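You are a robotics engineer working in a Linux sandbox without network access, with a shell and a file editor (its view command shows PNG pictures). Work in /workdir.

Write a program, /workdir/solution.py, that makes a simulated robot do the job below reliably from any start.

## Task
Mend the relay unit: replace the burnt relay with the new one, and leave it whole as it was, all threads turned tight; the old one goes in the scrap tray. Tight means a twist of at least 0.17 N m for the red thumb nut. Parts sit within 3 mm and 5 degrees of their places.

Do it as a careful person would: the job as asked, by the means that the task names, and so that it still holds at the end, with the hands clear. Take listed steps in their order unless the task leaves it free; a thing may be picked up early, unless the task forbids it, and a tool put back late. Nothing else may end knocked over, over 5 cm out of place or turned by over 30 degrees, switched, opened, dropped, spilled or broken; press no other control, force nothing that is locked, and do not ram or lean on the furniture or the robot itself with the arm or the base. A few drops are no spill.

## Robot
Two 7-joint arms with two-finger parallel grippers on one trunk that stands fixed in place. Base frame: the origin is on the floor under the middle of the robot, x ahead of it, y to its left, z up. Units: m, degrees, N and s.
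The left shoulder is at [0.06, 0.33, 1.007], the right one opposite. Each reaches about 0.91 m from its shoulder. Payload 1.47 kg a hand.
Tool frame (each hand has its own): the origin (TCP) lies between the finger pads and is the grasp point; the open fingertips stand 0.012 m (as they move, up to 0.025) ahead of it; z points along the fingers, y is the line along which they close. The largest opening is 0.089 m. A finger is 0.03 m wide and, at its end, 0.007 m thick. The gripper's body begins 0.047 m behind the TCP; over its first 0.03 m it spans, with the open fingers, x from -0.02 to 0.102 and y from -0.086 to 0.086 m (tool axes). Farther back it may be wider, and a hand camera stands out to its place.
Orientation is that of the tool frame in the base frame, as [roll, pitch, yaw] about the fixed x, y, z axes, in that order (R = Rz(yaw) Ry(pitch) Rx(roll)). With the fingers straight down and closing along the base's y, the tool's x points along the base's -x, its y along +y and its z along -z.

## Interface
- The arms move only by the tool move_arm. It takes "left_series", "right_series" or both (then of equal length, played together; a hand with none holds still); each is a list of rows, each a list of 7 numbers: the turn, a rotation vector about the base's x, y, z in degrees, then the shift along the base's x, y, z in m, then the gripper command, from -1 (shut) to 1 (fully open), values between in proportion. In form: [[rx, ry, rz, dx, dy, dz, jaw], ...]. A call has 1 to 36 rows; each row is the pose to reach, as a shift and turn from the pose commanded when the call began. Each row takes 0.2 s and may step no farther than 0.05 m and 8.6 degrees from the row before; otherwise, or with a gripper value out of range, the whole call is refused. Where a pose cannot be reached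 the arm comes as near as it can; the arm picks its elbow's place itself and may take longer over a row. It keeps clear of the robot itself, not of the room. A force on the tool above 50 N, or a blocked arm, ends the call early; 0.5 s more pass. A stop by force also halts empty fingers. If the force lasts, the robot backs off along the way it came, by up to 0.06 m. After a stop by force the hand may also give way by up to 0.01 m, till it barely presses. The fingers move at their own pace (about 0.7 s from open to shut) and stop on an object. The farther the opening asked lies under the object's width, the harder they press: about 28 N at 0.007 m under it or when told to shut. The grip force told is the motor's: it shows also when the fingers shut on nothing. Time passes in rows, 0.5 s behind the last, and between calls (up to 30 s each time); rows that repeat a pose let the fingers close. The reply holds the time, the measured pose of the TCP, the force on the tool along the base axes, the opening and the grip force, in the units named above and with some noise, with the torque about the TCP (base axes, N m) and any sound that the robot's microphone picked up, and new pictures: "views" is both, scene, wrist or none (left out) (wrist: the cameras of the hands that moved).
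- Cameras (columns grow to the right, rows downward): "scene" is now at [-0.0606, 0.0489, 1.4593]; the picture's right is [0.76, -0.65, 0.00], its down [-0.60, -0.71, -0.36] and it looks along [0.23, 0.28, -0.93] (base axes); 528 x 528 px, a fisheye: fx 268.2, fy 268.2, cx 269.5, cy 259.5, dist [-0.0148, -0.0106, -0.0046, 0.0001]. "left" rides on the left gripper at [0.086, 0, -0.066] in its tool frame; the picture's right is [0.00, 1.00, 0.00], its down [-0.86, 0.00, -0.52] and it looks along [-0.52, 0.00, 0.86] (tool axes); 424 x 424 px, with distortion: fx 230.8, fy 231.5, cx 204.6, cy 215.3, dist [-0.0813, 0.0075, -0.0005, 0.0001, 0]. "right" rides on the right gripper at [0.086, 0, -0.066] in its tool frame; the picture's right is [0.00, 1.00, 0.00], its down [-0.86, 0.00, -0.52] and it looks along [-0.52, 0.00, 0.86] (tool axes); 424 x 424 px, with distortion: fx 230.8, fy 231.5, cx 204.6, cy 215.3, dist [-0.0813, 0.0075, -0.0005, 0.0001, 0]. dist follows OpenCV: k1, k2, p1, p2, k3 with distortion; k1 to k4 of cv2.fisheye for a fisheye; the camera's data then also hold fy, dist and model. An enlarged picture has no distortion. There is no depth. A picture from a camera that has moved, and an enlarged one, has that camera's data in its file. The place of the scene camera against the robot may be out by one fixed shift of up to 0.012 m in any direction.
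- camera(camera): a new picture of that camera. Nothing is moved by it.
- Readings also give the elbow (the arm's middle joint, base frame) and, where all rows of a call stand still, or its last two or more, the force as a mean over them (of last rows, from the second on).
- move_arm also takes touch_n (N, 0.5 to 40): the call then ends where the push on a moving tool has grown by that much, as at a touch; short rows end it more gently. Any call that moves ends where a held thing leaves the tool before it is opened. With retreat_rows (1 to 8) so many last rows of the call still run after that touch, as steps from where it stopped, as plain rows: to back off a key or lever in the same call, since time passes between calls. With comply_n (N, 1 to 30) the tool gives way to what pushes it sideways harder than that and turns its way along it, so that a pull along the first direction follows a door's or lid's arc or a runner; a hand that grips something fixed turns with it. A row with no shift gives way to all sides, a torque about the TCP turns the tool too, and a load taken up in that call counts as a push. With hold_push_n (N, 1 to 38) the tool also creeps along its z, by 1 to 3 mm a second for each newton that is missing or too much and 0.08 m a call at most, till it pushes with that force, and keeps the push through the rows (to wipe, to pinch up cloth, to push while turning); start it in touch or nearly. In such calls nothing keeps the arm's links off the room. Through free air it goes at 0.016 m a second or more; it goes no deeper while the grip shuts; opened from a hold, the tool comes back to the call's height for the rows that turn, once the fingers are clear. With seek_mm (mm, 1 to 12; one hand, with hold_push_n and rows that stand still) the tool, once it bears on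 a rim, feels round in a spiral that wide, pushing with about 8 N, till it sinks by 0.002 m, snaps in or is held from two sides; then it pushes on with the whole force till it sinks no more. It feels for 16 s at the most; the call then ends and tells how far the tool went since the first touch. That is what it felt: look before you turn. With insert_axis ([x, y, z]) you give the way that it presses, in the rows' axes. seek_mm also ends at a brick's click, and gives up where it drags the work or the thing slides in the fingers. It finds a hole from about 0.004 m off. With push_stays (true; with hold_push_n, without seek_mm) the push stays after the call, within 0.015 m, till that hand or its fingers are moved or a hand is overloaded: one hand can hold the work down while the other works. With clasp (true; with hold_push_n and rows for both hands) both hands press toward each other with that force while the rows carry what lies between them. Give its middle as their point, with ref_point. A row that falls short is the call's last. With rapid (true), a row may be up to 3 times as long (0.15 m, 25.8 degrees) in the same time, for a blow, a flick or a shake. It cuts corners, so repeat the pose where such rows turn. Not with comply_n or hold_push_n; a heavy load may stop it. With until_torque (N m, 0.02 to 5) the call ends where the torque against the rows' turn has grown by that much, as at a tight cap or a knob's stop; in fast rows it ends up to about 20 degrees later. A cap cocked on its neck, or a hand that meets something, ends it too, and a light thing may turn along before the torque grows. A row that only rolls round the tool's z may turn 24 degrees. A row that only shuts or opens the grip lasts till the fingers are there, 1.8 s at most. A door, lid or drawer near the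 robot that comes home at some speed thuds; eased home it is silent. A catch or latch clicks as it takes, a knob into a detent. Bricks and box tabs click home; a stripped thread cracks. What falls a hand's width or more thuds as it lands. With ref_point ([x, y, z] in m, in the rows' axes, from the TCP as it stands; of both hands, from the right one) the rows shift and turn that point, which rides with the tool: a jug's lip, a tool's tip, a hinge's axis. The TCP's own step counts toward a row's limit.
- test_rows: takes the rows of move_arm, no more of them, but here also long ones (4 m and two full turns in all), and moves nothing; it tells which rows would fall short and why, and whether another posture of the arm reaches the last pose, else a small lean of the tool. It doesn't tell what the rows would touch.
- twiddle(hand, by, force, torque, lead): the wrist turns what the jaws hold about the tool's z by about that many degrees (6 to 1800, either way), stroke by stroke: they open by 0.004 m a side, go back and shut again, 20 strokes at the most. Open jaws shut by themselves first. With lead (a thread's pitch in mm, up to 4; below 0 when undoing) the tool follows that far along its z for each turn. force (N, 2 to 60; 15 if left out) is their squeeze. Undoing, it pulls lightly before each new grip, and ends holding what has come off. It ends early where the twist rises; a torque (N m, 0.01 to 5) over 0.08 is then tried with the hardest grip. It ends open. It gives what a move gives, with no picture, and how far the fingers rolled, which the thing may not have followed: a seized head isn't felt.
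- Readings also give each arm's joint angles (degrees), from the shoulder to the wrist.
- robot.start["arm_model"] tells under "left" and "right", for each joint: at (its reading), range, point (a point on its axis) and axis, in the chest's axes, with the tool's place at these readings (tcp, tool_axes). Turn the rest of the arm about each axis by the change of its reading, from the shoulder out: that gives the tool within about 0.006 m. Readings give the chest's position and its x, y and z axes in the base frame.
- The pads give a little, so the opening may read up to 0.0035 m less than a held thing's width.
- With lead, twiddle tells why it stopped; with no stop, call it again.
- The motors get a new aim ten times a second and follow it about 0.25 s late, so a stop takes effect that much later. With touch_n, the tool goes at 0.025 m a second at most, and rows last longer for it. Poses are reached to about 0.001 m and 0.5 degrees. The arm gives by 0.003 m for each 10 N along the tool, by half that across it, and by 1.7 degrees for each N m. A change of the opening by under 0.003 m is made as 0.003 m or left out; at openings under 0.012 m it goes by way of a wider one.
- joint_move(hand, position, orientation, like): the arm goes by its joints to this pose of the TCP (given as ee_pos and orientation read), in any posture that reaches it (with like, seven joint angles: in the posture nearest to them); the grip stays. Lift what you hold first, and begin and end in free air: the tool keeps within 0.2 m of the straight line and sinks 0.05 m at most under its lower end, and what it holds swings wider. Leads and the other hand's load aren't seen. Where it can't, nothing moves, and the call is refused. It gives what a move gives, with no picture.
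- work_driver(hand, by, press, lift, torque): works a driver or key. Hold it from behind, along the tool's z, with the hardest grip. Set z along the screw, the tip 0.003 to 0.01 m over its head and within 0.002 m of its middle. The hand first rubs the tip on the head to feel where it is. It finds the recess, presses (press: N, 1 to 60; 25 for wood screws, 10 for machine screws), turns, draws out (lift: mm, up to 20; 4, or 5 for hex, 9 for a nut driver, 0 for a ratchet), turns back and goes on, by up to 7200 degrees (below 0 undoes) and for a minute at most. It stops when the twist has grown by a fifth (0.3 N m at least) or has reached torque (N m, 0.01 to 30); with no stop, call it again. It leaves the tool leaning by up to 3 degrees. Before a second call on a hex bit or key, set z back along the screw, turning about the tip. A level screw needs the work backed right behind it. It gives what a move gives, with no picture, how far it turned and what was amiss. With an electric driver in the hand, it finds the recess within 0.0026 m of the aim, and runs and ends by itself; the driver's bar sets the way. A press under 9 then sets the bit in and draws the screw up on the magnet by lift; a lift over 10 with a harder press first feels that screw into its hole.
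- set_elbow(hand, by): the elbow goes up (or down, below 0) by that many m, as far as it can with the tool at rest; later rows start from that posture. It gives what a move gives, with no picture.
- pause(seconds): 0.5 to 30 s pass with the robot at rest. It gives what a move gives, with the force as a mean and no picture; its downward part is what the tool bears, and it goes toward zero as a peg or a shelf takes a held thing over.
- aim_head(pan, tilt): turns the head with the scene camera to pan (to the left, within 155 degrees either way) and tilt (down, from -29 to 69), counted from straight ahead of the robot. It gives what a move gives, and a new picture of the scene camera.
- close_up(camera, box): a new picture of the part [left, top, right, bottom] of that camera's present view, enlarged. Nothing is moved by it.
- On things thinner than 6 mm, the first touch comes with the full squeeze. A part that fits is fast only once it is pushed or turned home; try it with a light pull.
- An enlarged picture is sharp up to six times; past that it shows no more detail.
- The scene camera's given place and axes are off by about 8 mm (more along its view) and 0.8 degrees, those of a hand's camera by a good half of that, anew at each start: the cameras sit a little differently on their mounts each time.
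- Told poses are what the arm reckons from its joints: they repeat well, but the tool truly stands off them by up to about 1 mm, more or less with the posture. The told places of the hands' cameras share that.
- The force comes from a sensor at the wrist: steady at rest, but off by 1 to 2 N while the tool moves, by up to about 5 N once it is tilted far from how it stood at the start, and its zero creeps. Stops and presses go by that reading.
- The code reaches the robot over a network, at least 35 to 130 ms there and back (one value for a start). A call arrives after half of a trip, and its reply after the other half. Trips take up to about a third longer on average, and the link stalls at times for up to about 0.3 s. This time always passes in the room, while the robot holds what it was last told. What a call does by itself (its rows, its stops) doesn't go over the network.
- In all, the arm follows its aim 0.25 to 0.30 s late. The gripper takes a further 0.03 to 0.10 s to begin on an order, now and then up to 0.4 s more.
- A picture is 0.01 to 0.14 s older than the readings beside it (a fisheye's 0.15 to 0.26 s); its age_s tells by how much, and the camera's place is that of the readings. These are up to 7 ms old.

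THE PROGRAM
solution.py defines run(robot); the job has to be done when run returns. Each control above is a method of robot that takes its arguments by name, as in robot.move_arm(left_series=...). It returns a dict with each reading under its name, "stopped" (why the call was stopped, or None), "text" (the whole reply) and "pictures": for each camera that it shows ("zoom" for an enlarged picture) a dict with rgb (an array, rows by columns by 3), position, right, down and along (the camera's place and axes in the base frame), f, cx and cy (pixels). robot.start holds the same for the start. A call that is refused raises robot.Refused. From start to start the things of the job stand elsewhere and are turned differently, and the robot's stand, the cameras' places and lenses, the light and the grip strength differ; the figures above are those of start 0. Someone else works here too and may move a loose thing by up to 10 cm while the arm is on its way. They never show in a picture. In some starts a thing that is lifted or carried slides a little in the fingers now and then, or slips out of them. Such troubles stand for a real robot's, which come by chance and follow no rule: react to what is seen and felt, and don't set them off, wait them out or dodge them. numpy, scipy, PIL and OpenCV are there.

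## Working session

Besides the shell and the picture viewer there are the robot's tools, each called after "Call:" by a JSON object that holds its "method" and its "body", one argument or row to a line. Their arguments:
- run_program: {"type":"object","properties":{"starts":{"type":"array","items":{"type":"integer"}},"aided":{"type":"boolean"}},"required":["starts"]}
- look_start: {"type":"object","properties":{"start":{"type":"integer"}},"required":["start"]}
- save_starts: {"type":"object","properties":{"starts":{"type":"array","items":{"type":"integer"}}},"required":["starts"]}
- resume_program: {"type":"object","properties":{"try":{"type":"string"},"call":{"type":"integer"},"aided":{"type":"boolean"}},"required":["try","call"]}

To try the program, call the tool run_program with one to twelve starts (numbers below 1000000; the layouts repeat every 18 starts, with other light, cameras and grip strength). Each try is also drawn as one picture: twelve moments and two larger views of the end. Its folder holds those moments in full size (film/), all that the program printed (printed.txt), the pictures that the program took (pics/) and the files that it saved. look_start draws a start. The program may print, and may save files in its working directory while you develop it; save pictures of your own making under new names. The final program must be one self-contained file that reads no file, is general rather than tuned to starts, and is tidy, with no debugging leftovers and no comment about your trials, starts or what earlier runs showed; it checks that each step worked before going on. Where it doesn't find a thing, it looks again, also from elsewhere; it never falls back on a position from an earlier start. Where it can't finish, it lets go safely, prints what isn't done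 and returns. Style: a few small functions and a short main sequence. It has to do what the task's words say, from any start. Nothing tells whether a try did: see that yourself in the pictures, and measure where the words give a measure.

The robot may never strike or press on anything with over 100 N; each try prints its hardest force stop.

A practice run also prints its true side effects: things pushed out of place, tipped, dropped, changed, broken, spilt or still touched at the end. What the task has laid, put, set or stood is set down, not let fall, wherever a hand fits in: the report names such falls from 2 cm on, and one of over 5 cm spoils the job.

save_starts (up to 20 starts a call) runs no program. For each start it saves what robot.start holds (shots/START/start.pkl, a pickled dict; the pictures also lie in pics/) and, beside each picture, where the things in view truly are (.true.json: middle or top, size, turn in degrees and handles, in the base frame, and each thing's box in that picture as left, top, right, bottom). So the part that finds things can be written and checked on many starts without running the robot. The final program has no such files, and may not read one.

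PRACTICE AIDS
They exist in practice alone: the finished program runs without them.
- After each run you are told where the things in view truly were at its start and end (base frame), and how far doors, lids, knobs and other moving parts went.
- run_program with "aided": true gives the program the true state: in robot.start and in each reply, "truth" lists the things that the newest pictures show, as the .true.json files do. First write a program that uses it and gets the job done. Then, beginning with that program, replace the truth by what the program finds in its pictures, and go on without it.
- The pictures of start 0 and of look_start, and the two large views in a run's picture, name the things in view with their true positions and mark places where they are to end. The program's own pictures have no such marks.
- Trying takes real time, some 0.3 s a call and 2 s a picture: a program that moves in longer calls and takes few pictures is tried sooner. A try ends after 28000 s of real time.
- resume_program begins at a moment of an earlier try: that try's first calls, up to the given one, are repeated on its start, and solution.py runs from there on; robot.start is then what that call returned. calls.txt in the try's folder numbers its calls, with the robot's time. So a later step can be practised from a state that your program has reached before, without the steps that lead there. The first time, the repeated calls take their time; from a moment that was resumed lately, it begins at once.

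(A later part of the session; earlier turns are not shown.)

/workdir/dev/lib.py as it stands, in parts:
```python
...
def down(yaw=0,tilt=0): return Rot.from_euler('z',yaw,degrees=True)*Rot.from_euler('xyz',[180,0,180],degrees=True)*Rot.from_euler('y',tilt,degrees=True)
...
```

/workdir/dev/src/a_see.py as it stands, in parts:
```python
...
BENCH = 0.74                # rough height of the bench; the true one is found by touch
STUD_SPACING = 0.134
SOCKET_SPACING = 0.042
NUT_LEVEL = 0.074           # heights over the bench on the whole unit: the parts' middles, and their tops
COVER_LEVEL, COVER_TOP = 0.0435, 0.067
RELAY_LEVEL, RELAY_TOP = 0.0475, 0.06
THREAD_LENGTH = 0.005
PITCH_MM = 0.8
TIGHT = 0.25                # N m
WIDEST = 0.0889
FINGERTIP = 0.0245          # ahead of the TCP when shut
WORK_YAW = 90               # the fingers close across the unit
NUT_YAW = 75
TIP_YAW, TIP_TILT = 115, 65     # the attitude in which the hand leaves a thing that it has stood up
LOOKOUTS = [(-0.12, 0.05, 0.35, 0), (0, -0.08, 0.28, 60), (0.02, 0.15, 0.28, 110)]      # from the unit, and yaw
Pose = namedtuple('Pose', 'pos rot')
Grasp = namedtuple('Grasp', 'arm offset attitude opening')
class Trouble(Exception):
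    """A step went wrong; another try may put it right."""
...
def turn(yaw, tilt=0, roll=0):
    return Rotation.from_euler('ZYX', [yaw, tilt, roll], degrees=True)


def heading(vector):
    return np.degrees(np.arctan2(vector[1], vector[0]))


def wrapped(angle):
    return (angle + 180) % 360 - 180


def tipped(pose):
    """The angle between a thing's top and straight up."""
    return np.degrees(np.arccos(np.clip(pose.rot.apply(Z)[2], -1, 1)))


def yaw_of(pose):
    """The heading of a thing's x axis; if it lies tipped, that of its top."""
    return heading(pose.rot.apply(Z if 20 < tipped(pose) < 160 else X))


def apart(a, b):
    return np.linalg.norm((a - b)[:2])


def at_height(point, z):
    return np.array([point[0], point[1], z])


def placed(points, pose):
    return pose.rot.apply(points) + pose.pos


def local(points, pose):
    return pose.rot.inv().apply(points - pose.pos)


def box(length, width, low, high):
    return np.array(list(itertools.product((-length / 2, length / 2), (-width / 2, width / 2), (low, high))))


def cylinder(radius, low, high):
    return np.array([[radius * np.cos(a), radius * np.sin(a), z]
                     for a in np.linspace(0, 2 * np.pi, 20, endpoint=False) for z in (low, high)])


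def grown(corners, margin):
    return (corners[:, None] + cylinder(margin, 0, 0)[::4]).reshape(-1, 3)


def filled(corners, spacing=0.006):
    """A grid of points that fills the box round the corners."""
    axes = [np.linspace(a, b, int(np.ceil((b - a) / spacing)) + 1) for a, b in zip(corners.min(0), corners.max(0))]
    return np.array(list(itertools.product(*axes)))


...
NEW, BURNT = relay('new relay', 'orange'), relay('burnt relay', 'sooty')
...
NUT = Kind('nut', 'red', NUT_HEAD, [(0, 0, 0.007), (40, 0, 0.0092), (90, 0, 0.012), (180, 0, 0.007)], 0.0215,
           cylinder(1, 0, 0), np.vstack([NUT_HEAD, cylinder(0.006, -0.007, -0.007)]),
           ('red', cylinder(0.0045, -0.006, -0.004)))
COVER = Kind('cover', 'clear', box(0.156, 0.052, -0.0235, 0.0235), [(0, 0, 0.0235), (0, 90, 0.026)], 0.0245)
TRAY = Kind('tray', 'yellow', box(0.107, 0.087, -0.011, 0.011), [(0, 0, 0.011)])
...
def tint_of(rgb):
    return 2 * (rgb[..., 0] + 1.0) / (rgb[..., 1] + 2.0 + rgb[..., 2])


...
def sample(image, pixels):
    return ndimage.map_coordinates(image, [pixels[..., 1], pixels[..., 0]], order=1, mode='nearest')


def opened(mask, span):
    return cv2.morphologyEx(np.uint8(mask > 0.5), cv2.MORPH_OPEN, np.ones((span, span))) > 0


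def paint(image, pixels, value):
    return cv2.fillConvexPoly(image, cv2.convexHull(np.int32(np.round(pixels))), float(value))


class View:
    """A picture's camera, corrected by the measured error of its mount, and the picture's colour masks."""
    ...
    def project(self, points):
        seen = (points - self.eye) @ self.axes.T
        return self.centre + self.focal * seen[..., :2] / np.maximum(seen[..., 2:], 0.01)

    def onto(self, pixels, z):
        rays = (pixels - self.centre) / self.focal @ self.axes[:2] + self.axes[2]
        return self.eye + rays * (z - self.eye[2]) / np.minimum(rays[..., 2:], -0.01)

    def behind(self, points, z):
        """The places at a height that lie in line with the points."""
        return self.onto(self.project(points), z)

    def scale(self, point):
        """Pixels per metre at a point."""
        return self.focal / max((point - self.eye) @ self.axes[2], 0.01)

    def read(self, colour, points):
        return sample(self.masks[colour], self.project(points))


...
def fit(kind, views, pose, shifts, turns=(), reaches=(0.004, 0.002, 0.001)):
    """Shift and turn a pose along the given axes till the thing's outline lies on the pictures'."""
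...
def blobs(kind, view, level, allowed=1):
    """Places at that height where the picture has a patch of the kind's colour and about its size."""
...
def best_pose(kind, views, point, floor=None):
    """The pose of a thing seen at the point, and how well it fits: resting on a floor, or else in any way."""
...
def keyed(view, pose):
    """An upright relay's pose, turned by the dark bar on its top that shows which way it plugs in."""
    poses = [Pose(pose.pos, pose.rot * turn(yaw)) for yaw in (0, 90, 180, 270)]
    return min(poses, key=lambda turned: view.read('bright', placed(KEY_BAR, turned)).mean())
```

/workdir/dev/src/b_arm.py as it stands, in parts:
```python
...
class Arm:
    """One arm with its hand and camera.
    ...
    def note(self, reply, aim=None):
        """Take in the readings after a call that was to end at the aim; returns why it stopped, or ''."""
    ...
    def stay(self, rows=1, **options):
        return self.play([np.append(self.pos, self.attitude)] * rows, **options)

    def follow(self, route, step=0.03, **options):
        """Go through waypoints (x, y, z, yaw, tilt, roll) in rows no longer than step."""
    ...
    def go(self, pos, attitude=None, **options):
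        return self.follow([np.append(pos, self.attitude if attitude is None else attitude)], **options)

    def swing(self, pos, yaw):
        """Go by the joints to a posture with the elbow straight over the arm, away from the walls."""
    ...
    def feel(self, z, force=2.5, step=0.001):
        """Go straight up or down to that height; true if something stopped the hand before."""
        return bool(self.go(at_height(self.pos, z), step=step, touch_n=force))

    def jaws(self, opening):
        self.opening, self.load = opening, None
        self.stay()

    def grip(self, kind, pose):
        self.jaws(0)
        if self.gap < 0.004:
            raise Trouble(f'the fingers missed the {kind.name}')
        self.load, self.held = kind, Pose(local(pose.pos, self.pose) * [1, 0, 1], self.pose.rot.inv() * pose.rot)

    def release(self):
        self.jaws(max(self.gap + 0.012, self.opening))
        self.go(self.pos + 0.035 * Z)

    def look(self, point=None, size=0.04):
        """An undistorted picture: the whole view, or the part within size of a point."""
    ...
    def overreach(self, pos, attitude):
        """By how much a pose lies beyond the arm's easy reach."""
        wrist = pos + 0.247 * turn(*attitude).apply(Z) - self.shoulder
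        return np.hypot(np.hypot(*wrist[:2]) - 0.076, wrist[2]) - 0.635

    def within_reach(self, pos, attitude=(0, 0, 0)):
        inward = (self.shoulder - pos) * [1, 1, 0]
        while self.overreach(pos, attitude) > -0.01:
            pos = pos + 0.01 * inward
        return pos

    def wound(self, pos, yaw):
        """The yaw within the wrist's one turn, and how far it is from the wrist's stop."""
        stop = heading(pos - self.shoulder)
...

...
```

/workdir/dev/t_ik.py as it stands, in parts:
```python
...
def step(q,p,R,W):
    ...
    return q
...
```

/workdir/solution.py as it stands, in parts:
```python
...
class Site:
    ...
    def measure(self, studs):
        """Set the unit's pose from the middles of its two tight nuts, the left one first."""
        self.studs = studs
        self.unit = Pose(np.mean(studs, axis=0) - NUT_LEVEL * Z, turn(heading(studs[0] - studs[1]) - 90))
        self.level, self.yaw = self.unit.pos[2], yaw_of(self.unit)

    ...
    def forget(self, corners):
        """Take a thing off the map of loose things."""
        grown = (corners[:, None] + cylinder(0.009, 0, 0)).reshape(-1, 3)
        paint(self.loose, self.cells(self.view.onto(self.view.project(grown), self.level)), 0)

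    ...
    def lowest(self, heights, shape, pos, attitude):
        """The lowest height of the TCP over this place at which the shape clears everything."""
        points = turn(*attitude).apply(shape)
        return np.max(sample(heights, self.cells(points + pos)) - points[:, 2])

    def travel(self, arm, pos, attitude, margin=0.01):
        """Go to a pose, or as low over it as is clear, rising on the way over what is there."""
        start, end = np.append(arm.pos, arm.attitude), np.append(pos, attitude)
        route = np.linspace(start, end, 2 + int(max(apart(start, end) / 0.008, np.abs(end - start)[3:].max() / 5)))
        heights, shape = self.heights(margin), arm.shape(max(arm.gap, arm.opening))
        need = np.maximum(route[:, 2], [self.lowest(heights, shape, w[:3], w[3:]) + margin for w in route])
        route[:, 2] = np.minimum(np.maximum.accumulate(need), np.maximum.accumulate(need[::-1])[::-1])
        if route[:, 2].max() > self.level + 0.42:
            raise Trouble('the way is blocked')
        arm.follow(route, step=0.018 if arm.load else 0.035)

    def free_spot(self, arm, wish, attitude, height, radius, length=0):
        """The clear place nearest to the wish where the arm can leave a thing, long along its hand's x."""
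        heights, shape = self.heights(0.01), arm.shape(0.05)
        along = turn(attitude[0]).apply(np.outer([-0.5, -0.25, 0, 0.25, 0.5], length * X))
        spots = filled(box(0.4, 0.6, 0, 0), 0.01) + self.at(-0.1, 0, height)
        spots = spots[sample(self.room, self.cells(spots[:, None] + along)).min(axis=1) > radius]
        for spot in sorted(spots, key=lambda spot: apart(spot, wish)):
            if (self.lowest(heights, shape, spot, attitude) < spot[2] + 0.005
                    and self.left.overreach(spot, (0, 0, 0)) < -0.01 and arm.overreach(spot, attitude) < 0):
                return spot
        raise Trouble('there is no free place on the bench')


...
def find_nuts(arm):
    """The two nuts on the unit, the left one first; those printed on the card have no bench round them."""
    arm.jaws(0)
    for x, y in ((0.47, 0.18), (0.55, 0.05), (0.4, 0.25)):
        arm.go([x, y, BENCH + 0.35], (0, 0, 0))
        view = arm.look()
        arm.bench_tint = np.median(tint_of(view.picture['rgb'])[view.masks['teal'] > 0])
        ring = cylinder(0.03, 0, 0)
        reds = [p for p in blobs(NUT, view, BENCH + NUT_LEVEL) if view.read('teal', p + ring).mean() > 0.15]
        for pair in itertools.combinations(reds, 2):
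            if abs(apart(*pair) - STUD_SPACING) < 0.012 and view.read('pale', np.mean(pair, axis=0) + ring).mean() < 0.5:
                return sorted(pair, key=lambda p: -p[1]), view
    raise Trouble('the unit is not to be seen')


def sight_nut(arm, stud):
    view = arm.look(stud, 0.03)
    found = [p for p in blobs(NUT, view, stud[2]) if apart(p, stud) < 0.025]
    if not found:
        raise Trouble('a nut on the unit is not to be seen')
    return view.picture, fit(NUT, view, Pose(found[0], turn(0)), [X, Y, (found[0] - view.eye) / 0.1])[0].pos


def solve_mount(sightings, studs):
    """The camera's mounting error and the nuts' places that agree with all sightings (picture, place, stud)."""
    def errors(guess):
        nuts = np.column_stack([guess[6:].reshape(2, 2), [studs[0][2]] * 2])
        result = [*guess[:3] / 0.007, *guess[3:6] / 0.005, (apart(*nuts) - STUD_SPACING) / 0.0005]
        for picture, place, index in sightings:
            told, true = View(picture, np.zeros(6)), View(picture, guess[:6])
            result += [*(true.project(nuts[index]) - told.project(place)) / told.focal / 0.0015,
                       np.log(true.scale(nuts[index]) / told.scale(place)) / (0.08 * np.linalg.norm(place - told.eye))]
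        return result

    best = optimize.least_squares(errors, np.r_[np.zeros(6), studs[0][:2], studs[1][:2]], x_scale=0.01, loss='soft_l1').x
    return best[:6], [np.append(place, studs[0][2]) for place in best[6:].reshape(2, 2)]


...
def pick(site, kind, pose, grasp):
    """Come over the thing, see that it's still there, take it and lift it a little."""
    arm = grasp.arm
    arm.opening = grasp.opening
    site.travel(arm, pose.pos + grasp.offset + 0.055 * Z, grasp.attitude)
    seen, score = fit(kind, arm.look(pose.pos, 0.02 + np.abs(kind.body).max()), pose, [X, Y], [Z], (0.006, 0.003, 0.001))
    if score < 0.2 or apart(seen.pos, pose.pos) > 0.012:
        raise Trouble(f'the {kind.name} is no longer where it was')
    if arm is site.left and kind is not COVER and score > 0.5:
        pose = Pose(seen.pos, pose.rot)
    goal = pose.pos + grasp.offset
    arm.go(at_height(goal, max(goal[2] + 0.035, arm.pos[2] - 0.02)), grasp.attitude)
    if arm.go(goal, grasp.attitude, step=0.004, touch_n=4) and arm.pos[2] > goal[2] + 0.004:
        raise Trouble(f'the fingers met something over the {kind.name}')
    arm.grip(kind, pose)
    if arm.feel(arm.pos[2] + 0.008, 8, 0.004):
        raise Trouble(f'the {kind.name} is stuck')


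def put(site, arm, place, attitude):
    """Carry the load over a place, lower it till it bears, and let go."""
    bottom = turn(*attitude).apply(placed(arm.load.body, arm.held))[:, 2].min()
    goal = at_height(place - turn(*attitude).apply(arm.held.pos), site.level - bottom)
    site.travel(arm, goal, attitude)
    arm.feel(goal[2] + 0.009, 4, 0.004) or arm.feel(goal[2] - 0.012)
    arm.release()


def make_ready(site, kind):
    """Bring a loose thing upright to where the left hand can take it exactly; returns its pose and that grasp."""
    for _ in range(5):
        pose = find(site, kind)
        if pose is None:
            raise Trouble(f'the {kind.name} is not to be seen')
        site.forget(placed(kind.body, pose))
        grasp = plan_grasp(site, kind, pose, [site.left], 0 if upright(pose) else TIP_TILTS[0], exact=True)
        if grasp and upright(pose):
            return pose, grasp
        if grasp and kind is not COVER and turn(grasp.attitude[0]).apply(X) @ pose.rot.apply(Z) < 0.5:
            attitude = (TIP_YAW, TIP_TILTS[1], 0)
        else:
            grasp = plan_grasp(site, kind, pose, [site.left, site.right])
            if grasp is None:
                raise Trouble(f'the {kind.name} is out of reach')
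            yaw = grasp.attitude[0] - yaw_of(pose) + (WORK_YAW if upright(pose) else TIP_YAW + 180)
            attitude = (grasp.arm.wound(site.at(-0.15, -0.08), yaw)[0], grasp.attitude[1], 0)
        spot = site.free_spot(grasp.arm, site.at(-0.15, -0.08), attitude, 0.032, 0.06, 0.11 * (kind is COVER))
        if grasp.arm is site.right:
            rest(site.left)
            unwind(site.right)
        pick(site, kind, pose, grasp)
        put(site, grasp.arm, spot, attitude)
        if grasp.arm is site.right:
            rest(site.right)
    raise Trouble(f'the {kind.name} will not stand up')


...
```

```bash
cd /workdir && python3 - <<'E'
import re
p='dev/src/b_arm.py'; s=open(p).read()
s=s.replace("self.jaws(max(self.gap + 0.012, self.opening))","self.jaws(self.opening or self.gap + 0.012)")
open(p,'w').write(s)
E
cat > dev/src/c_site.py <<'E'


class Site:
    """Both arms, the unit and the parts in it, and maps of the bench round it as it was last seen."""

    CELL = 0.0025
    CARD_SLOPE = 2.6

    def __init__(self, robot):
        self.left, self.right = Arm(robot, 'left'), Arm(robot, 'right')
        self.level, self.failed_grasps = BENCH, []
        self.socket, self.burnt_is_out = None, False

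    def measure(self, studs):
        """Set the unit's pose from the middles of its two tight nuts, the left one first."""
        self.studs = studs
        self.unit = Pose(np.mean(studs, axis=0) - NUT_LEVEL * Z, turn(heading(studs[0] - studs[1]) - 90))
        self.level, self.across = self.unit.pos[2], (yaw_of(self.unit) + WORK_YAW, 0, 0)
        self.relays = [Pose(self.at(0, k * SOCKET_SPACING, RELAY_LEVEL), self.unit.rot) for k in (-1, 0, 1)]
        self.cover = self.cover_seat = Pose(self.at(0, 0, COVER_LEVEL), turn(*self.across))

    def at(self, x, y, z=0):
        return placed([x, y, z], self.unit)

    def cells(self, points):
        return (points - self.corner)[..., 1::-1] / self.CELL

    def unit_boxes(self):
        """The unit without its cover: feet, base, sockets, relays and the two posts."""
        posts = [box(0.024, 0.024, 0, 0.081) + side * STUD_SPACING / 2 * Y for side in (1, -1)]
        boxes = [box(0.024, 0.205, 0, 0.006), box(0.058, 0.17, 0, 0.022), box(0.036, 0.126, 0, 0.035),
                 box(0.028, 0.112, 0, RELAY_TOP)]
        return [placed(corners, self.unit) for corners in boxes + posts]

    def remap(self, view):
        """Map the bench, the loose things, the leaning card and the wall from a high view."""
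        self.view, self.corner = view, self.unit.pos - [0.35, 0.45, 0]
        grid = self.corner + self.CELL * np.moveaxis(np.indices((260, 380, 1)), 0, -1)[:, :, 0]
        teal, tray = view.read('teal', grid) > 0.5, view.read('yellow', grid) > 0.5
        wide = np.argwhere(opened(teal[1:-1, 1:-1], 10)) + 1
        self.bench = paint(np.zeros(teal.shape), wide[:, ::-1], 1)
        kinds = [teal, view.read('red', grid) > 0.3, ndimage.binary_erosion(tray, iterations=5), tray]
        self.loose = ndimage.grey_opening(np.select(kinds, [0, 0.015, 0.004, 0.023], 0.04), 3)
        self.forget(np.vstack(self.unit_boxes() + [placed(COVER.body, self.cover_seat)]))
        patches, _ = ndimage.label(opened((view.read('pale', grid) > 0.5) * self.loose * self.bench > 0, 3))
        card = (patches > 0) & (np.bincount(patches.ravel())[patches] * self.CELL ** 2 > 0.004)
        self.tall = self.CARD_SLOPE * self.CELL * np.cumsum(np.maximum.accumulate(card), axis=0).clip(0, 42)
        self.bench[self.tall > 0.02] = 0
        self.tall[:, wide[:, 1].max():] = 1

    def forget(self, corners):
        """Take a thing off the map of loose things."""
        paint(self.loose, self.cells(self.view.behind(grown(corners, 0.009), self.level)), 0)

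    def searchable(self, view, kind):
        """The pixels of a picture that look at the bench, less the fitted parts that look like that kind."""
        pixels = np.moveaxis(np.indices(view.masks['teal'].shape)[::-1], 0, -1)
        mask = sample(self.bench, self.cells(view.onto(pixels, self.level)))
        fitted = {NUT: [stud + cylinder(0.014, -0.004, 0.012) for stud in self.studs], COVER: self.unit_boxes()}
        for corners in fitted.get(kind, [placed(1.1 * NEW.body, pose) for pose in self.relays]):
            paint(mask, view.project(corners), 0)
        return mask

    def heights(self, margin):
        """How high things stand, and within the margin round them."""
        heights = np.maximum(self.loose, self.tall)
        for corners in self.unit_boxes() + ([placed(COVER.body, self.cover)] if self.cover else []):
            heights = np.maximum(heights, paint(0 * heights, self.cells(corners), corners[:, 2].max() - self.level))
        return self.level + ndimage.grey_dilation(heights, 2 * round(margin / self.CELL) + 1)

    def lowest(self, heights, shape, pos, attitude):
        """The lowest height of the TCP over this place at which the shape clears everything."""
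        points = turn(*attitude).apply(shape)
        return np.max(sample(heights, self.cells(points + pos)) - points[:, 2])

    def hub(self, arm):
        """A place in free air where the arm changes between high poses and the work."""
        return arm.within_reach(self.at(-0.05, -0.1 * (arm is self.right), 0.16)), WORK_YAW * arm.sign

    def travel(self, arm, pos, attitude, margin=0.01):
        """Go to a pose, or as low over it as is clear. A load is kept low; an empty hand goes high."""
        if arm.pos[2] > self.level + 0.25 and not arm.load:
            arm.swing(*self.hub(arm))
        start, end = np.append(arm.pos, arm.attitude), np.append(pos, attitude)
        route = np.linspace(start, end, 2 + int(max(apart(start, end) / 0.008, np.abs(end - start)[3:].max() / 5)))
        heights, shape = self.heights(margin), arm.shape(max(arm.gap, arm.opening))
        cautious = np.maximum(heights, self.level + (0.014 if arm.load else 0.085))
        need = np.array([self.lowest(cautious, shape, way[:3], way[3:]) + margin for way in route])
        need = np.maximum(need, pos[2] if arm.load else route[:, 2])
        route[:, 2] = np.minimum(np.maximum.accumulate(need), np.maximum.accumulate(need[::-1])[::-1])
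        if route[:, 2].max() > self.level + 0.24:
            raise Trouble('the way is blocked')
        end[2] = route[-1, 2] if arm.load else max(pos[2], self.lowest(heights, shape, pos, attitude) + margin)
        arm.follow([*route, end], step=0.016 if arm.load else 0.035)

    def rise(self, arm, pos, yaw):
        """Take an empty hand to a high pose."""
        if arm.pos[2] < self.level + 0.25:
            hub, hub_yaw = self.hub(arm)
            self.travel(arm, hub, (hub_yaw, 0, 0))
        arm.swing(pos, yaw)

    def rest(self, arm):
        self.rise(arm, np.array([0.42, 0.27 * arm.sign, BENCH + 0.34]), 45 * arm.sign)

    def free_spot(self, arm, wish, attitude, radius, length=0):
        """The clear place nearest to the wish where the arm can leave a thing, long along its hand's x."""
        heights, shape = self.heights(0.005), arm.shape(0.05)
        room = self.CELL * ndimage.distance_transform_edt((heights < self.level + 0.002) * self.bench)
        along = turn(attitude[0]).apply(np.outer([-0.5, -0.25, 0, 0.25, 0.5], length * X))
        spots = filled(box(0.3, 0.6, 0, 0), 0.01) + self.at(-0.1, 0, 0.035)
        spots = spots[sample(room, self.cells(spots[:, None] + along)).min(axis=1) > radius]
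        for spot in sorted(spots, key=lambda spot: apart(spot, self.at(*wish))):
            if (self.lowest(heights, shape, spot, attitude) < spot[2]
                    and self.left.overreach(spot, (0, 0, 0)) < -0.02 and arm.overreach(spot, attitude) < 0):
                return spot
        raise Trouble('there is no free place on the bench')


# ---------------------------------------------------------------- finding

def find_nuts(arm):
    """The two nuts on the unit, the left one first; those printed on the card have no bench round them."""
    arm.opening = 0
    for x, y in ((0.47, 0.18), (0.55, 0.05), (0.4, 0.25)):
        arm.swing(np.array([x, y, BENCH + 0.35]), 0)
        view = arm.look()
        arm.bench_tint = np.median(tint_of(view.picture['rgb'])[view.masks['teal'] > 0])
        view, ring = arm.look(), cylinder(0.03, 0, 0)
        reds = [p for p in blobs(NUT, view, BENCH + NUT_LEVEL) if view.read('teal', p + ring).mean() > 0.15]
        for pair in itertools.combinations(reds, 2):
            if abs(apart(*pair) - STUD_SPACING) < 0.012 and view.read('pale', np.mean(pair, axis=0) + ring).mean() < 0.5:
                return sorted(pair, key=lambda p: -p[1]), view
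    raise Trouble('the unit is not to be seen')


def sight_nut(arm, stud):
    view = arm.look(stud, 0.03)
    found = [p for p in blobs(NUT, view, stud[2]) if apart(p, stud) < 0.025]
    if not found:
        raise Trouble('a nut on the unit is not to be seen')
    return view.picture, fit(NUT, [view], Pose(found[0], turn(0)), [X, Y, (found[0] - view.eye) / 0.1])[0].pos


def solve_mount(sightings, studs):
    """The camera's mounting error and the nuts' places that agree with all sightings (picture, place, stud)."""
    def errors(guess):
        nuts = np.column_stack([guess[6:].reshape(2, 2), [studs[0][2]] * 2])
        result = [*guess[:3] / 0.007, *guess[3:6] / 0.005, (apart(*nuts) - STUD_SPACING) / 0.0005]
        for picture, place, index in sightings:
            told, true = View(picture, np.zeros(6)), View(picture, guess[:6])
            result += [*(true.project(nuts[index]) - told.project(place)) / told.focal / 0.0015,
                       np.log(true.scale(nuts[index]) / told.scale(place)) / (0.08 * np.linalg.norm(place - told.eye))]
        return result

    best = optimize.least_squares(errors, np.r_[np.zeros(6), studs[0][:2], studs[1][:2]], x_scale=0.01, loss='soft_l1').x
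    return best[:6], [np.append(place, studs[0][2]) for place in best[6:].reshape(2, 2)]


def feel_top(site):
    """Touch the middle of the unit with shut fingers; how high over the bench that was."""
    arm, zero = site.left, site.level + FINGERTIP
    arm.opening = 0
    site.travel(arm, at_height(site.unit.pos, zero + 0.11), site.across)
    arm.feel(zero + COVER_TOP + 0.016, step=0.003) or arm.feel(zero + RELAY_TOP - 0.008, 2)
    top = arm.pos[2] - zero
    arm.go(arm.pos + 0.02 * Z)
    return top


def survey(site, lookout=LOOKOUTS[0]):
    """A view of the bench from above; from the first lookout it is also mapped anew."""
    arm = site.left
    arm.opening = 0
    site.rise(arm, arm.within_reach(site.at(*lookout[:3])), lookout[3])
    view = arm.look()
    if lookout is LOOKOUTS[0]:
        site.remap(view)
    return view


def inspect(site, kind, point):
    """The pose of a thing near the point, from two close views, or None if it isn't there."""
    arm, views, seen = site.left, [], []
    arm.opening = 0.07
    for side in (0.045, -0.025):
        site.travel(arm, arm.within_reach(at_height(point + side * Y, site.level + 0.145)), (WORK_YAW, 0, 0))
        view = arm.look(point, 0.045 + kind.radius)
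        near = [p for p in blobs(kind, view, point[2], site.searchable(view, kind)) if apart(p, point) < 0.05]
        if near:
            views, seen = views + [view], seen + [min(near, key=lambda p: apart(p, point))]
    if not views:
        return None
    in_tray = kind is not TRAY and views[0].read('yellow', seen[0] + cylinder(0.028, 0, 0)).mean() > 0.5
    pose, score = best_pose(kind, views, seen[0], site.level + 0.004 * in_tray)
    if score < 0.6 and kind.foot and len(views) == 2:
        height = min(site.level + np.arange(0.005, 0.11, 0.002),
                     key=lambda z: apart(views[0].behind(seen[0], z), views[1].behind(seen[1], z)))
        free_pose, free_score = best_pose(kind, views, views[0].behind(seen[0], height))
        if free_score > score + 0.12:
            pose, score = free_pose, free_score
    return pose if score > 0.3 else None


def find(site, kind, near=None):
    """The pose of a loose thing of that kind, or None."""
    for lookout in LOOKOUTS:
        view = survey(site, lookout)
        points = blobs(kind, view, site.level + np.ptp(kind.body[:, 2]) / 2, site.searchable(view, kind))
        for point in sorted(points, key=lambda p: apart(p, site.unit.pos if near is None else near))[:3]:
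            pose = inspect(site, kind, point)
            if pose:
                site.forget(placed(kind.body, pose))
                return pose
    return None


# ---------------------------------------------------------------- picking and placing

def plan_grasp(site, kind, pose, arms, yaws, tilt=0, shifts=(0,), leans=(0,), most=0.002, wish=WORK_YAW):
    """The best of these ways to take a thing, or None if the hand would have to stay more than most too high."""
    corners, heights, plans = placed(kind.body, pose), site.heights(0), []
    under = paint(np.zeros(heights.shape), site.cells(grown(corners, 0.004)), 1) > 0
    heights[under] = np.minimum(heights[under], corners[:, 2].min())
    for arm, yaw, lean in itertools.product(arms, yaws, leans):
        yaw, from_stop = arm.wound(pose.pos, yaw)
        outward = np.radians(heading(pose.pos - arm.shoulder) - yaw)
        attitude = (yaw, tilt - lean * np.cos(outward), lean * np.sin(outward))
        hand = turn(*attitude)
        askew = kind.askew(pose.rot.inv().apply(hand.apply(Y)))
        failures = sum(apart(pos, pose.pos) < 0.015 and abs(line @ hand.apply(Y)) > 0.92 for pos, line in site.failed_grasps)
        if from_stop < 12 or askew > 50 or arm.overreach(pose.pos + 0.04 * Z, attitude) > 0:
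            continue
        for spare in (0.018, 0.008):
            opening = min(np.ptp(corners @ hand.apply(Y)) + spare, WIDEST)
            shape = arm.shape(opening)
            for shift in shifts:
                offset = hand.apply([shift, 0, kind.grip])
                rise = max(0, site.lowest(heights, shape, pose.pos + offset, attitude) + 0.001 - pose.pos[2] - offset[2])
                cost = (rise / 0.002 + askew / 8 + lean / 4 + abs(shift) / 0.004 + (spare < 0.01) + (arm is site.right)
                        + 3 * failures + abs(wrapped(arm.sign * yaw - wish)) / 200)
                if rise < most:
                    plans.append((cost, Grasp(arm, offset + min(rise, 0.2 * kind.width) * Z, attitude, opening)))
    return min(plans, key=lambda plan: plan[0], default=(0, None))[1]


def take(site, kind, pose, grasp, lift=0.008):
    """Lower the open fingers round a thing, grip it and draw it straight up."""
    arm, goal = grasp.arm, pose.pos + grasp.offset
    arm.opening = grasp.opening
    site.travel(arm, goal + 0.025 * Z, grasp.attitude)
    site.failed_grasps.append((pose.pos, turn(*grasp.attitude).apply(Y)))
    if arm.feel(goal[2], 4, 0.004) and arm.pos[2] > goal[2] + 0.2 * kind.width:
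        raise Trouble(f'the fingers met something over the {kind.name}')
    arm.grip(kind, pose)
    if arm.feel(arm.pos[2] + lift, 30 if kind in (NEW, BURNT) else 8, 0.004):
        arm.load = None
        raise Trouble(f'the {kind.name} is stuck')
    site.failed_grasps.pop()
    if kind is COVER:
        site.cover = None


def pick(site, kind, pose, grasp):
    """Come over a loose thing, see that it's still there, and take it."""
    arm = grasp.arm
    arm.opening = grasp.opening
    site.travel(arm, pose.pos + grasp.offset + 0.055 * Z, grasp.attitude)
    seen, score = fit(kind, [arm.look(pose.pos, 0.02 + kind.radius)], pose, [X, Y], (), (0.006, 0.003, 0.001))
    if score < 0.15 or apart(seen.pos, pose.pos) > (0.005 if arm is site.left else 0.012):
        raise Trouble(f'the {kind.name} is no longer where it was')
    take(site, kind, pose, grasp)


def put(site, arm, place, attitude, check=None):
    """Carry the load over a place, lower it till it bears, and let go."""
    kind, hand = arm.load, turn(*attitude)
    bottom = hand.apply(placed(kind.body, arm.held))[:, 2].min()
    goal = at_height(place - hand.apply(arm.held.pos), site.level - bottom)
    site.travel(arm, goal, attitude)
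    if check and arm.look(place, 0.08).read('teal', check).mean() > 0.1:
        raise Trouble(f'the place for the {kind.name} has been moved')
    arm.feel(goal[2] + 0.009, 4, 0.004) or arm.feel(goal[2] - 0.015)
    if kind is COVER:
        site.cover = Pose(placed(arm.held.pos, arm.pose), arm.pose.rot * arm.held.rot)
    arm.release()


def any_grasp(site, kind, pose, arms):
    """A grasp for a thing that may lie in any way and in a tight place."""
    yaws = yaw_of(pose) + np.arange(0, 360, 15)
    grasp = plan_grasp(site, kind, pose, arms, yaws, 0, (0, -0.005, 0.005, -0.009, 0.009), (0, 10, 20), most=0.1)
    if grasp is None:
        raise Trouble(f'the {kind.name} is out of reach')
    return grasp


def tipping_spot(site, arm, kind):
    """Where the hand has room to tip a thing, or to turn the cover."""
    if kind is COVER:
        return site.free_spot(arm, (-0.1, 0), site.across, 0.04, 0.12)
    return site.free_spot(arm, (-0.13, -0.17), (TIP_YAW, TIP_TILT, 0), 0.05)


def move_aside(site, kind, pose):
    """Take a thing from wherever it lies to the open bench, and turn it there the way the next grasp needs."""
    grasp = any_grasp(site, kind, pose, [site.left, site.right])
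    arm, spot = grasp.arm, tipping_spot(site, site.left, kind)
    yaw = grasp.attitude[0] - yaw_of(pose) + (TIP_YAW + 180 if tipped(pose) > 20 else WORK_YAW)
    yaw, from_stop = arm.wound(spot, yaw)
    if arm is site.right:
        site.rest(site.left)
    pick(site, kind, pose, grasp)
    put(site, arm, spot, (yaw if from_stop > 12 else arm.wound(spot, yaw - 25 * arm.sign)[0], *grasp.attitude[1:]))
    if arm is site.right:
        site.rest(arm)


def tip_up(site, kind, pose):
    """Tip a lying thing toward upright by up to a quarter turn; false if it doesn't lie ready for that."""
    spot = tipping_spot(site, site.left, kind)
    if kind is COVER or tipped(pose) < 20 or apart(pose.pos, spot) > 0.03:
        return False
    turns = [180] if tipped(pose) < 160 else range(0, 360, 10 if kind is NUT else 90)
    yaws = [yaw_of(pose) + angle for angle in turns if abs(wrapped(yaw_of(pose) + angle - TIP_YAW)) < 46]
    tilt, shift = (-10, -0.007) if kind is NUT else (-25, 0)
    grasp = plan_grasp(site, kind, pose, [site.left], yaws, tilt, [shift], most=0.006, wish=TIP_YAW)
    if grasp:
        pick(site, kind, pose, grasp)
        put(site, site.left, spot, (TIP_YAW, min(tilt + tipped(pose), TIP_TILT), 0))
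    return bool(grasp)


def make_ready(site, kind, near=None, wish=WORK_YAW):
    """Bring a loose thing upright to where the left hand can take it squarely; returns its pose and that grasp.

    wish: the hand's best yaw, counted from the thing's.
    """
    for _ in range(8):
        pose = find(site, kind, near)
        if pose is None:
            raise Trouble(f'the {kind.name} is not to be seen')
        if tipped(pose) < 5 and pose.pos[2] < site.level + 0.035:
            yaws = yaw_of(pose) + np.arange(0, 360, 20 if kind is NUT else 180)
            grasp = plan_grasp(site, kind, pose, [site.left], yaws, wish=yaw_of(pose) + wish if kind is NEW else WORK_YAW)
            if grasp:
                return pose, grasp
        if not tip_up(site, kind, pose):
            move_aside(site, kind, pose)
    raise Trouble(f'the {kind.name} will not stand up')


def bring(site, kind, seat):
    """Fetch a loose thing and hold it over its seat; returns the TCP's height when it's seated."""
    arm = site.left
    pose, grasp = make_ready(site, kind, seat.pos, WORK_YAW - yaw_of(seat))
    yaw = yaw_of(seat) + (grasp.attitude[0] - yaw_of(pose) if kind is NEW else 0)
    attitude = (arm.wound(seat.pos, yaw)[0], 0, 0)
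    pick(site, kind, pose, grasp)
    if abs(arm.gap - kind.width) > 0.003:
        raise Trouble(f'the {kind.name} is held askew')
    site.travel(arm, seat.pos - turn(*attitude).apply(arm.held.pos), attitude, 0.006)
    if kind is NUT:
        held = Pose(placed(arm.held.pos, arm.pose), arm.pose.rot)
        held, score = fit(kind, [arm.look(held.pos, 0.032)], held, arm.pose.rot.as_matrix().T)
        if score > 0.5:
            arm.held = Pose(local(held.pos, arm.pose) * [1, 0, 1], arm.held.rot)
    goal = seat.pos - turn(*attitude).apply(arm.held.pos)
    arm.go(at_height(goal, arm.pos[2]))
    return goal[2]


def seat(arm, height, force):
    """Lower the load onto its seat, feeling round for it if it stops short; true if it got down."""
    arm.feel(height - 0.008)
    if arm.pos[2] > height + 0.003:
        arm.stay(5, hold_push_n=force, seek_mm=4)
    return arm.pos[2] < height + 0.003
E
cat > dev/src/d_job.py <<'E'


# ---------------------------------------------------------------- the steps
# Each looks first, returns true if it finds its work done, and else does the next piece of it.

def find_unit(site):
    """Find the unit, and measure it and the left camera's mount by looking from several sides and by touch."""
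    arm = site.left
    if arm.pos[2] < site.level + 0.25:
        site.rest(arm)
    else:
        site.right.go([0.42, -0.27, BENCH + 0.34])
        arm.go([0.42, 0.15, BENCH + 0.35])
        site.rest(site.right)
    arm.mount = np.zeros(6)
    studs, view = find_nuts(arm)
    site.measure(studs)
    site.remap(view)
    sightings = [(*sight_nut(arm, studs[index]), index) for index in (0, 1)]
    arm.opening = 0.07
    for index, yaw in ((1, 130), (1, 5), (0, 5), (0, 65), (0, 130)):
        site.travel(arm, studs[index] + 0.05 * Z, (yaw, 0, 0))
        sightings.append((*sight_nut(arm, studs[index]), index))
    rise = feel_top(site) - COVER_TOP
    if abs(rise) > 0.014:
        raise Trouble('the top of the unit was not felt')
    arm.mount, studs = solve_mount(sightings, [stud + rise * Z for stud in studs])
    site.measure(studs)
    return True


def nut_rise(site, stud):
    """How far the nut on a stud stands over its seat, or None if there's none."""
    arm = site.left
    arm.opening = 0.038
    site.travel(arm, stud + 0.05 * Z, (NUT_YAW, 0, 0))
    pose, score = fit(NUT, [arm.look(stud, 0.03)], Pose(stud + 0.003 * Z, turn(0)), [Z])
    return pose.pos[2] - stud[2] if score > 0.4 else None


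def twiddle(site, stud, rise, **arguments):
    arm = site.left
    if arm.feel(stud[2] + NUT.grip + max(rise, 0), 4, 0.004):
        raise Trouble('the fingers met the nut')
    return arm.note(arm.robot.twiddle(hand=arm.side, force=30, **arguments))


def clear_cover(site, view):
    """Take a loose nut off the top of the cover; false if there's none."""
    top = paint(0 * view.masks['red'], view.project(placed(1.1 * COVER.body, site.cover_seat) + 0.01 * Z), 1)
    for point in blobs(NUT, view, site.level + NUT_LEVEL, top * site.searchable(view, NUT)):
        pose = inspect(site, NUT, point)
        if pose and pose.pos[2] > site.level + RELAY_TOP:
            move_aside(site, NUT, pose)
            return True
    return False


def take_nut_off(site, index):
    arm, stud = site.left, site.studs[index]
    view = survey(site)
    rise = nut_rise(site, stud)
    if rise is None:
        return not clear_cover(site, view)
    if 'come off' not in twiddle(site, stud, rise, by=-1800, lead=-PITCH_MM):
        arm.release()
        return False
    arm.grip(NUT, Pose(arm.pos - NUT.grip * Z, turn(0)))
    if arm.feel(stud[2] + 0.017 + NUT.grip, 5, 0.002):
        arm.release()
        return False
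    attitude = (min(arm.attitude[0], 150), 0, 0)
    put(site, arm, site.free_spot(arm, (-0.065, 0.125 * (1 - 2 * index)), attitude, 0.025), attitude)
    return False


def lift_cover(site, top):
    """Take the cover, whose top was felt at that height, from the unit to the bench."""
    site.cover = Pose(site.cover_seat.pos + max(top - COVER_TOP, 0) * Z, site.cover_seat.rot)
    spot = site.free_spot(site.left, (-0.09, 0.01), site.across, 0.04, 0.12)
    grasp = Grasp(site.left, COVER.grip * Z, site.across, WIDEST - 0.01)
    take(site, COVER, site.cover, grasp, site.level + 0.109 - site.cover.pos[2])
    put(site, site.left, spot, site.across)


def take_cover_off(site):
    survey(site)
    top = feel_top(site)
    if top < RELAY_TOP + 0.003:
        return True
    lift_cover(site, top)
    return False


def find_burnt_socket(site):
    """Which relay is burnt; its neighbours show which way round the new one goes in."""
    arm, top = site.left, filled(box(0.02, 0.02, 0.0125, 0.0125), 0.002)
    arm.opening = 0.07
    site.travel(arm, site.at(0, 0.03, 0.15), site.across)
    view = arm.look(site.at(0, 0, RELAY_TOP), 0.075)
    burnt, *sound = sorted(site.relays, key=lambda pose: np.median(view.read('bright', placed(top, pose))))
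    if any(view.read('orange', placed(top, pose)).mean() < 0.5 for pose in sound):
        raise Trouble('the relays are not to be seen')
    site.socket, site.relays = Pose(burnt.pos, keyed(view, sound[-1]).rot), sound
    return True


def scrap_old_relay(site):
    arm, tray = site.left, find(site, TRAY)
    if tray is None:
        raise Trouble('the tray is not to be seen')
    if not site.burnt_is_out:
        try:
            take(site, BURNT, site.socket, Grasp(arm, BURNT.grip * Z, site.across, 0.046), 0.02)
        finally:
            site.burnt_is_out = not arm.opening
    else:
        pose = inspect(site, BURNT, tray.pos) or find(site, BURNT) or site.socket
        if np.all(np.abs(local(pose.pos, tray)) < [0.042, 0.032, 0.022]):
            return True
        pick(site, BURNT, pose, any_grasp(site, BURNT, pose, [arm]))
    floor = placed(filled(0.8 * TRAY.body * [1, 1, 0]), tray)
    put(site, arm, tray.pos, (arm.wound(tray.pos, yaw_of(tray) % 180 + 90)[0], *arm.attitude[1:]), floor)
    return False


def plug_in_new_relay(site):
    arm = site.left
    height = bring(site, NEW, site.socket)
    seat(arm, height, 22)
    if not arm.feel(arm.pos[2] + 0.01, 9, 0.0006):
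        raise Trouble('the new relay does not go in')
    arm.feel(height - 0.015, 20)
    arm.release()
    return abs(feel_top(site) - RELAY_TOP) < 0.003


def put_cover_on(site):
    top = feel_top(site)
    if abs(top - COVER_TOP) < 0.002:
        site.cover = site.cover_seat
        return True
    if top > COVER_TOP:
        survey(site)
        lift_cover(site, top)
    seat(site.left, bring(site, COVER, site.cover_seat), 8)
    site.left.release()
    return False


def put_nut_on(site, index):
    arm, stud = site.left, site.studs[index]
    survey(site)
    rise = nut_rise(site, stud)
    if rise is None:
        if not seat(arm, bring(site, NUT, Pose(stud + THREAD_LENGTH * Z, turn(NUT_YAW + 45))), 8):
            raise Trouble('the nut does not go onto its stud')
        arm.go(arm.pos, (NUT_YAW - 60, 0, 0), hold_push_n=4)
        arm.release()
        return False
    tight = 'torque' in twiddle(site, stud, rise, by=1800, lead=PITCH_MM, torque=TIGHT)
    arm.release()
    rise = nut_rise(site, stud) if tight else None
    return rise is not None and rise < 0.002


def withdraw(site):
    site.rest(site.left)
    return True


def let_go(site):
    """Set down what a hand still holds, and get the hands clear."""
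    for arm in (site.left, site.right):
        if arm.load and not arm.feel(arm.pos[2] + 0.015, 8, 0.004):
            attitude = (arm.attitude[0], min(arm.attitude[1], 20), arm.attitude[2])
            put(site, arm, site.free_spot(arm, (-0.1, -0.05), attitude, 0.04, 0.12 * (arm.load is COVER)), attitude)
        elif arm.pos[2] < site.level + 0.12:
            arm.release()
    if site.right.pos[2] < site.level + 0.25:
        site.rest(site.right)


def attempt(site, step, *arguments):
    """Go on with a step till it finds its work done; after trouble, let go and look again."""
    troubles = (Trouble, site.left.robot.Refused)
    for _ in range(12):
        try:
            let_go(site)
            if step(site, *arguments):
                return True
        except troubles as trouble:
            print(f'{trouble}; looking again')
    return False


STEPS = [('find the unit', find_unit),
         ('stand the new relay up', make_ready, NEW),
         ('take the left nut off', take_nut_off, 0),
         ('take the right nut off', take_nut_off, 1),
         ('take the cover off', take_cover_off),
         ('find the burnt relay', find_burnt_socket),
         ('put the burnt relay in the scrap tray', scrap_old_relay),
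         ('plug the new relay in', plug_in_new_relay),
         ('put the cover on', put_cover_on),
         ('tighten the left nut', put_nut_on, 0),
         ('tighten the right nut', put_nut_on, 1),
         ('see that the burnt relay is still in the tray', scrap_old_relay)]


def run(robot):
    site = Site(robot)
    for number, (_, *step) in enumerate(STEPS):
        if not attempt(site, *step):
            print('Not done:', '; '.join(name for name, *_ in STEPS[number:]))
            break
    else:
        print('The relay unit is mended.')
    attempt(site, withdraw)
E
```

```text
(no output)
```

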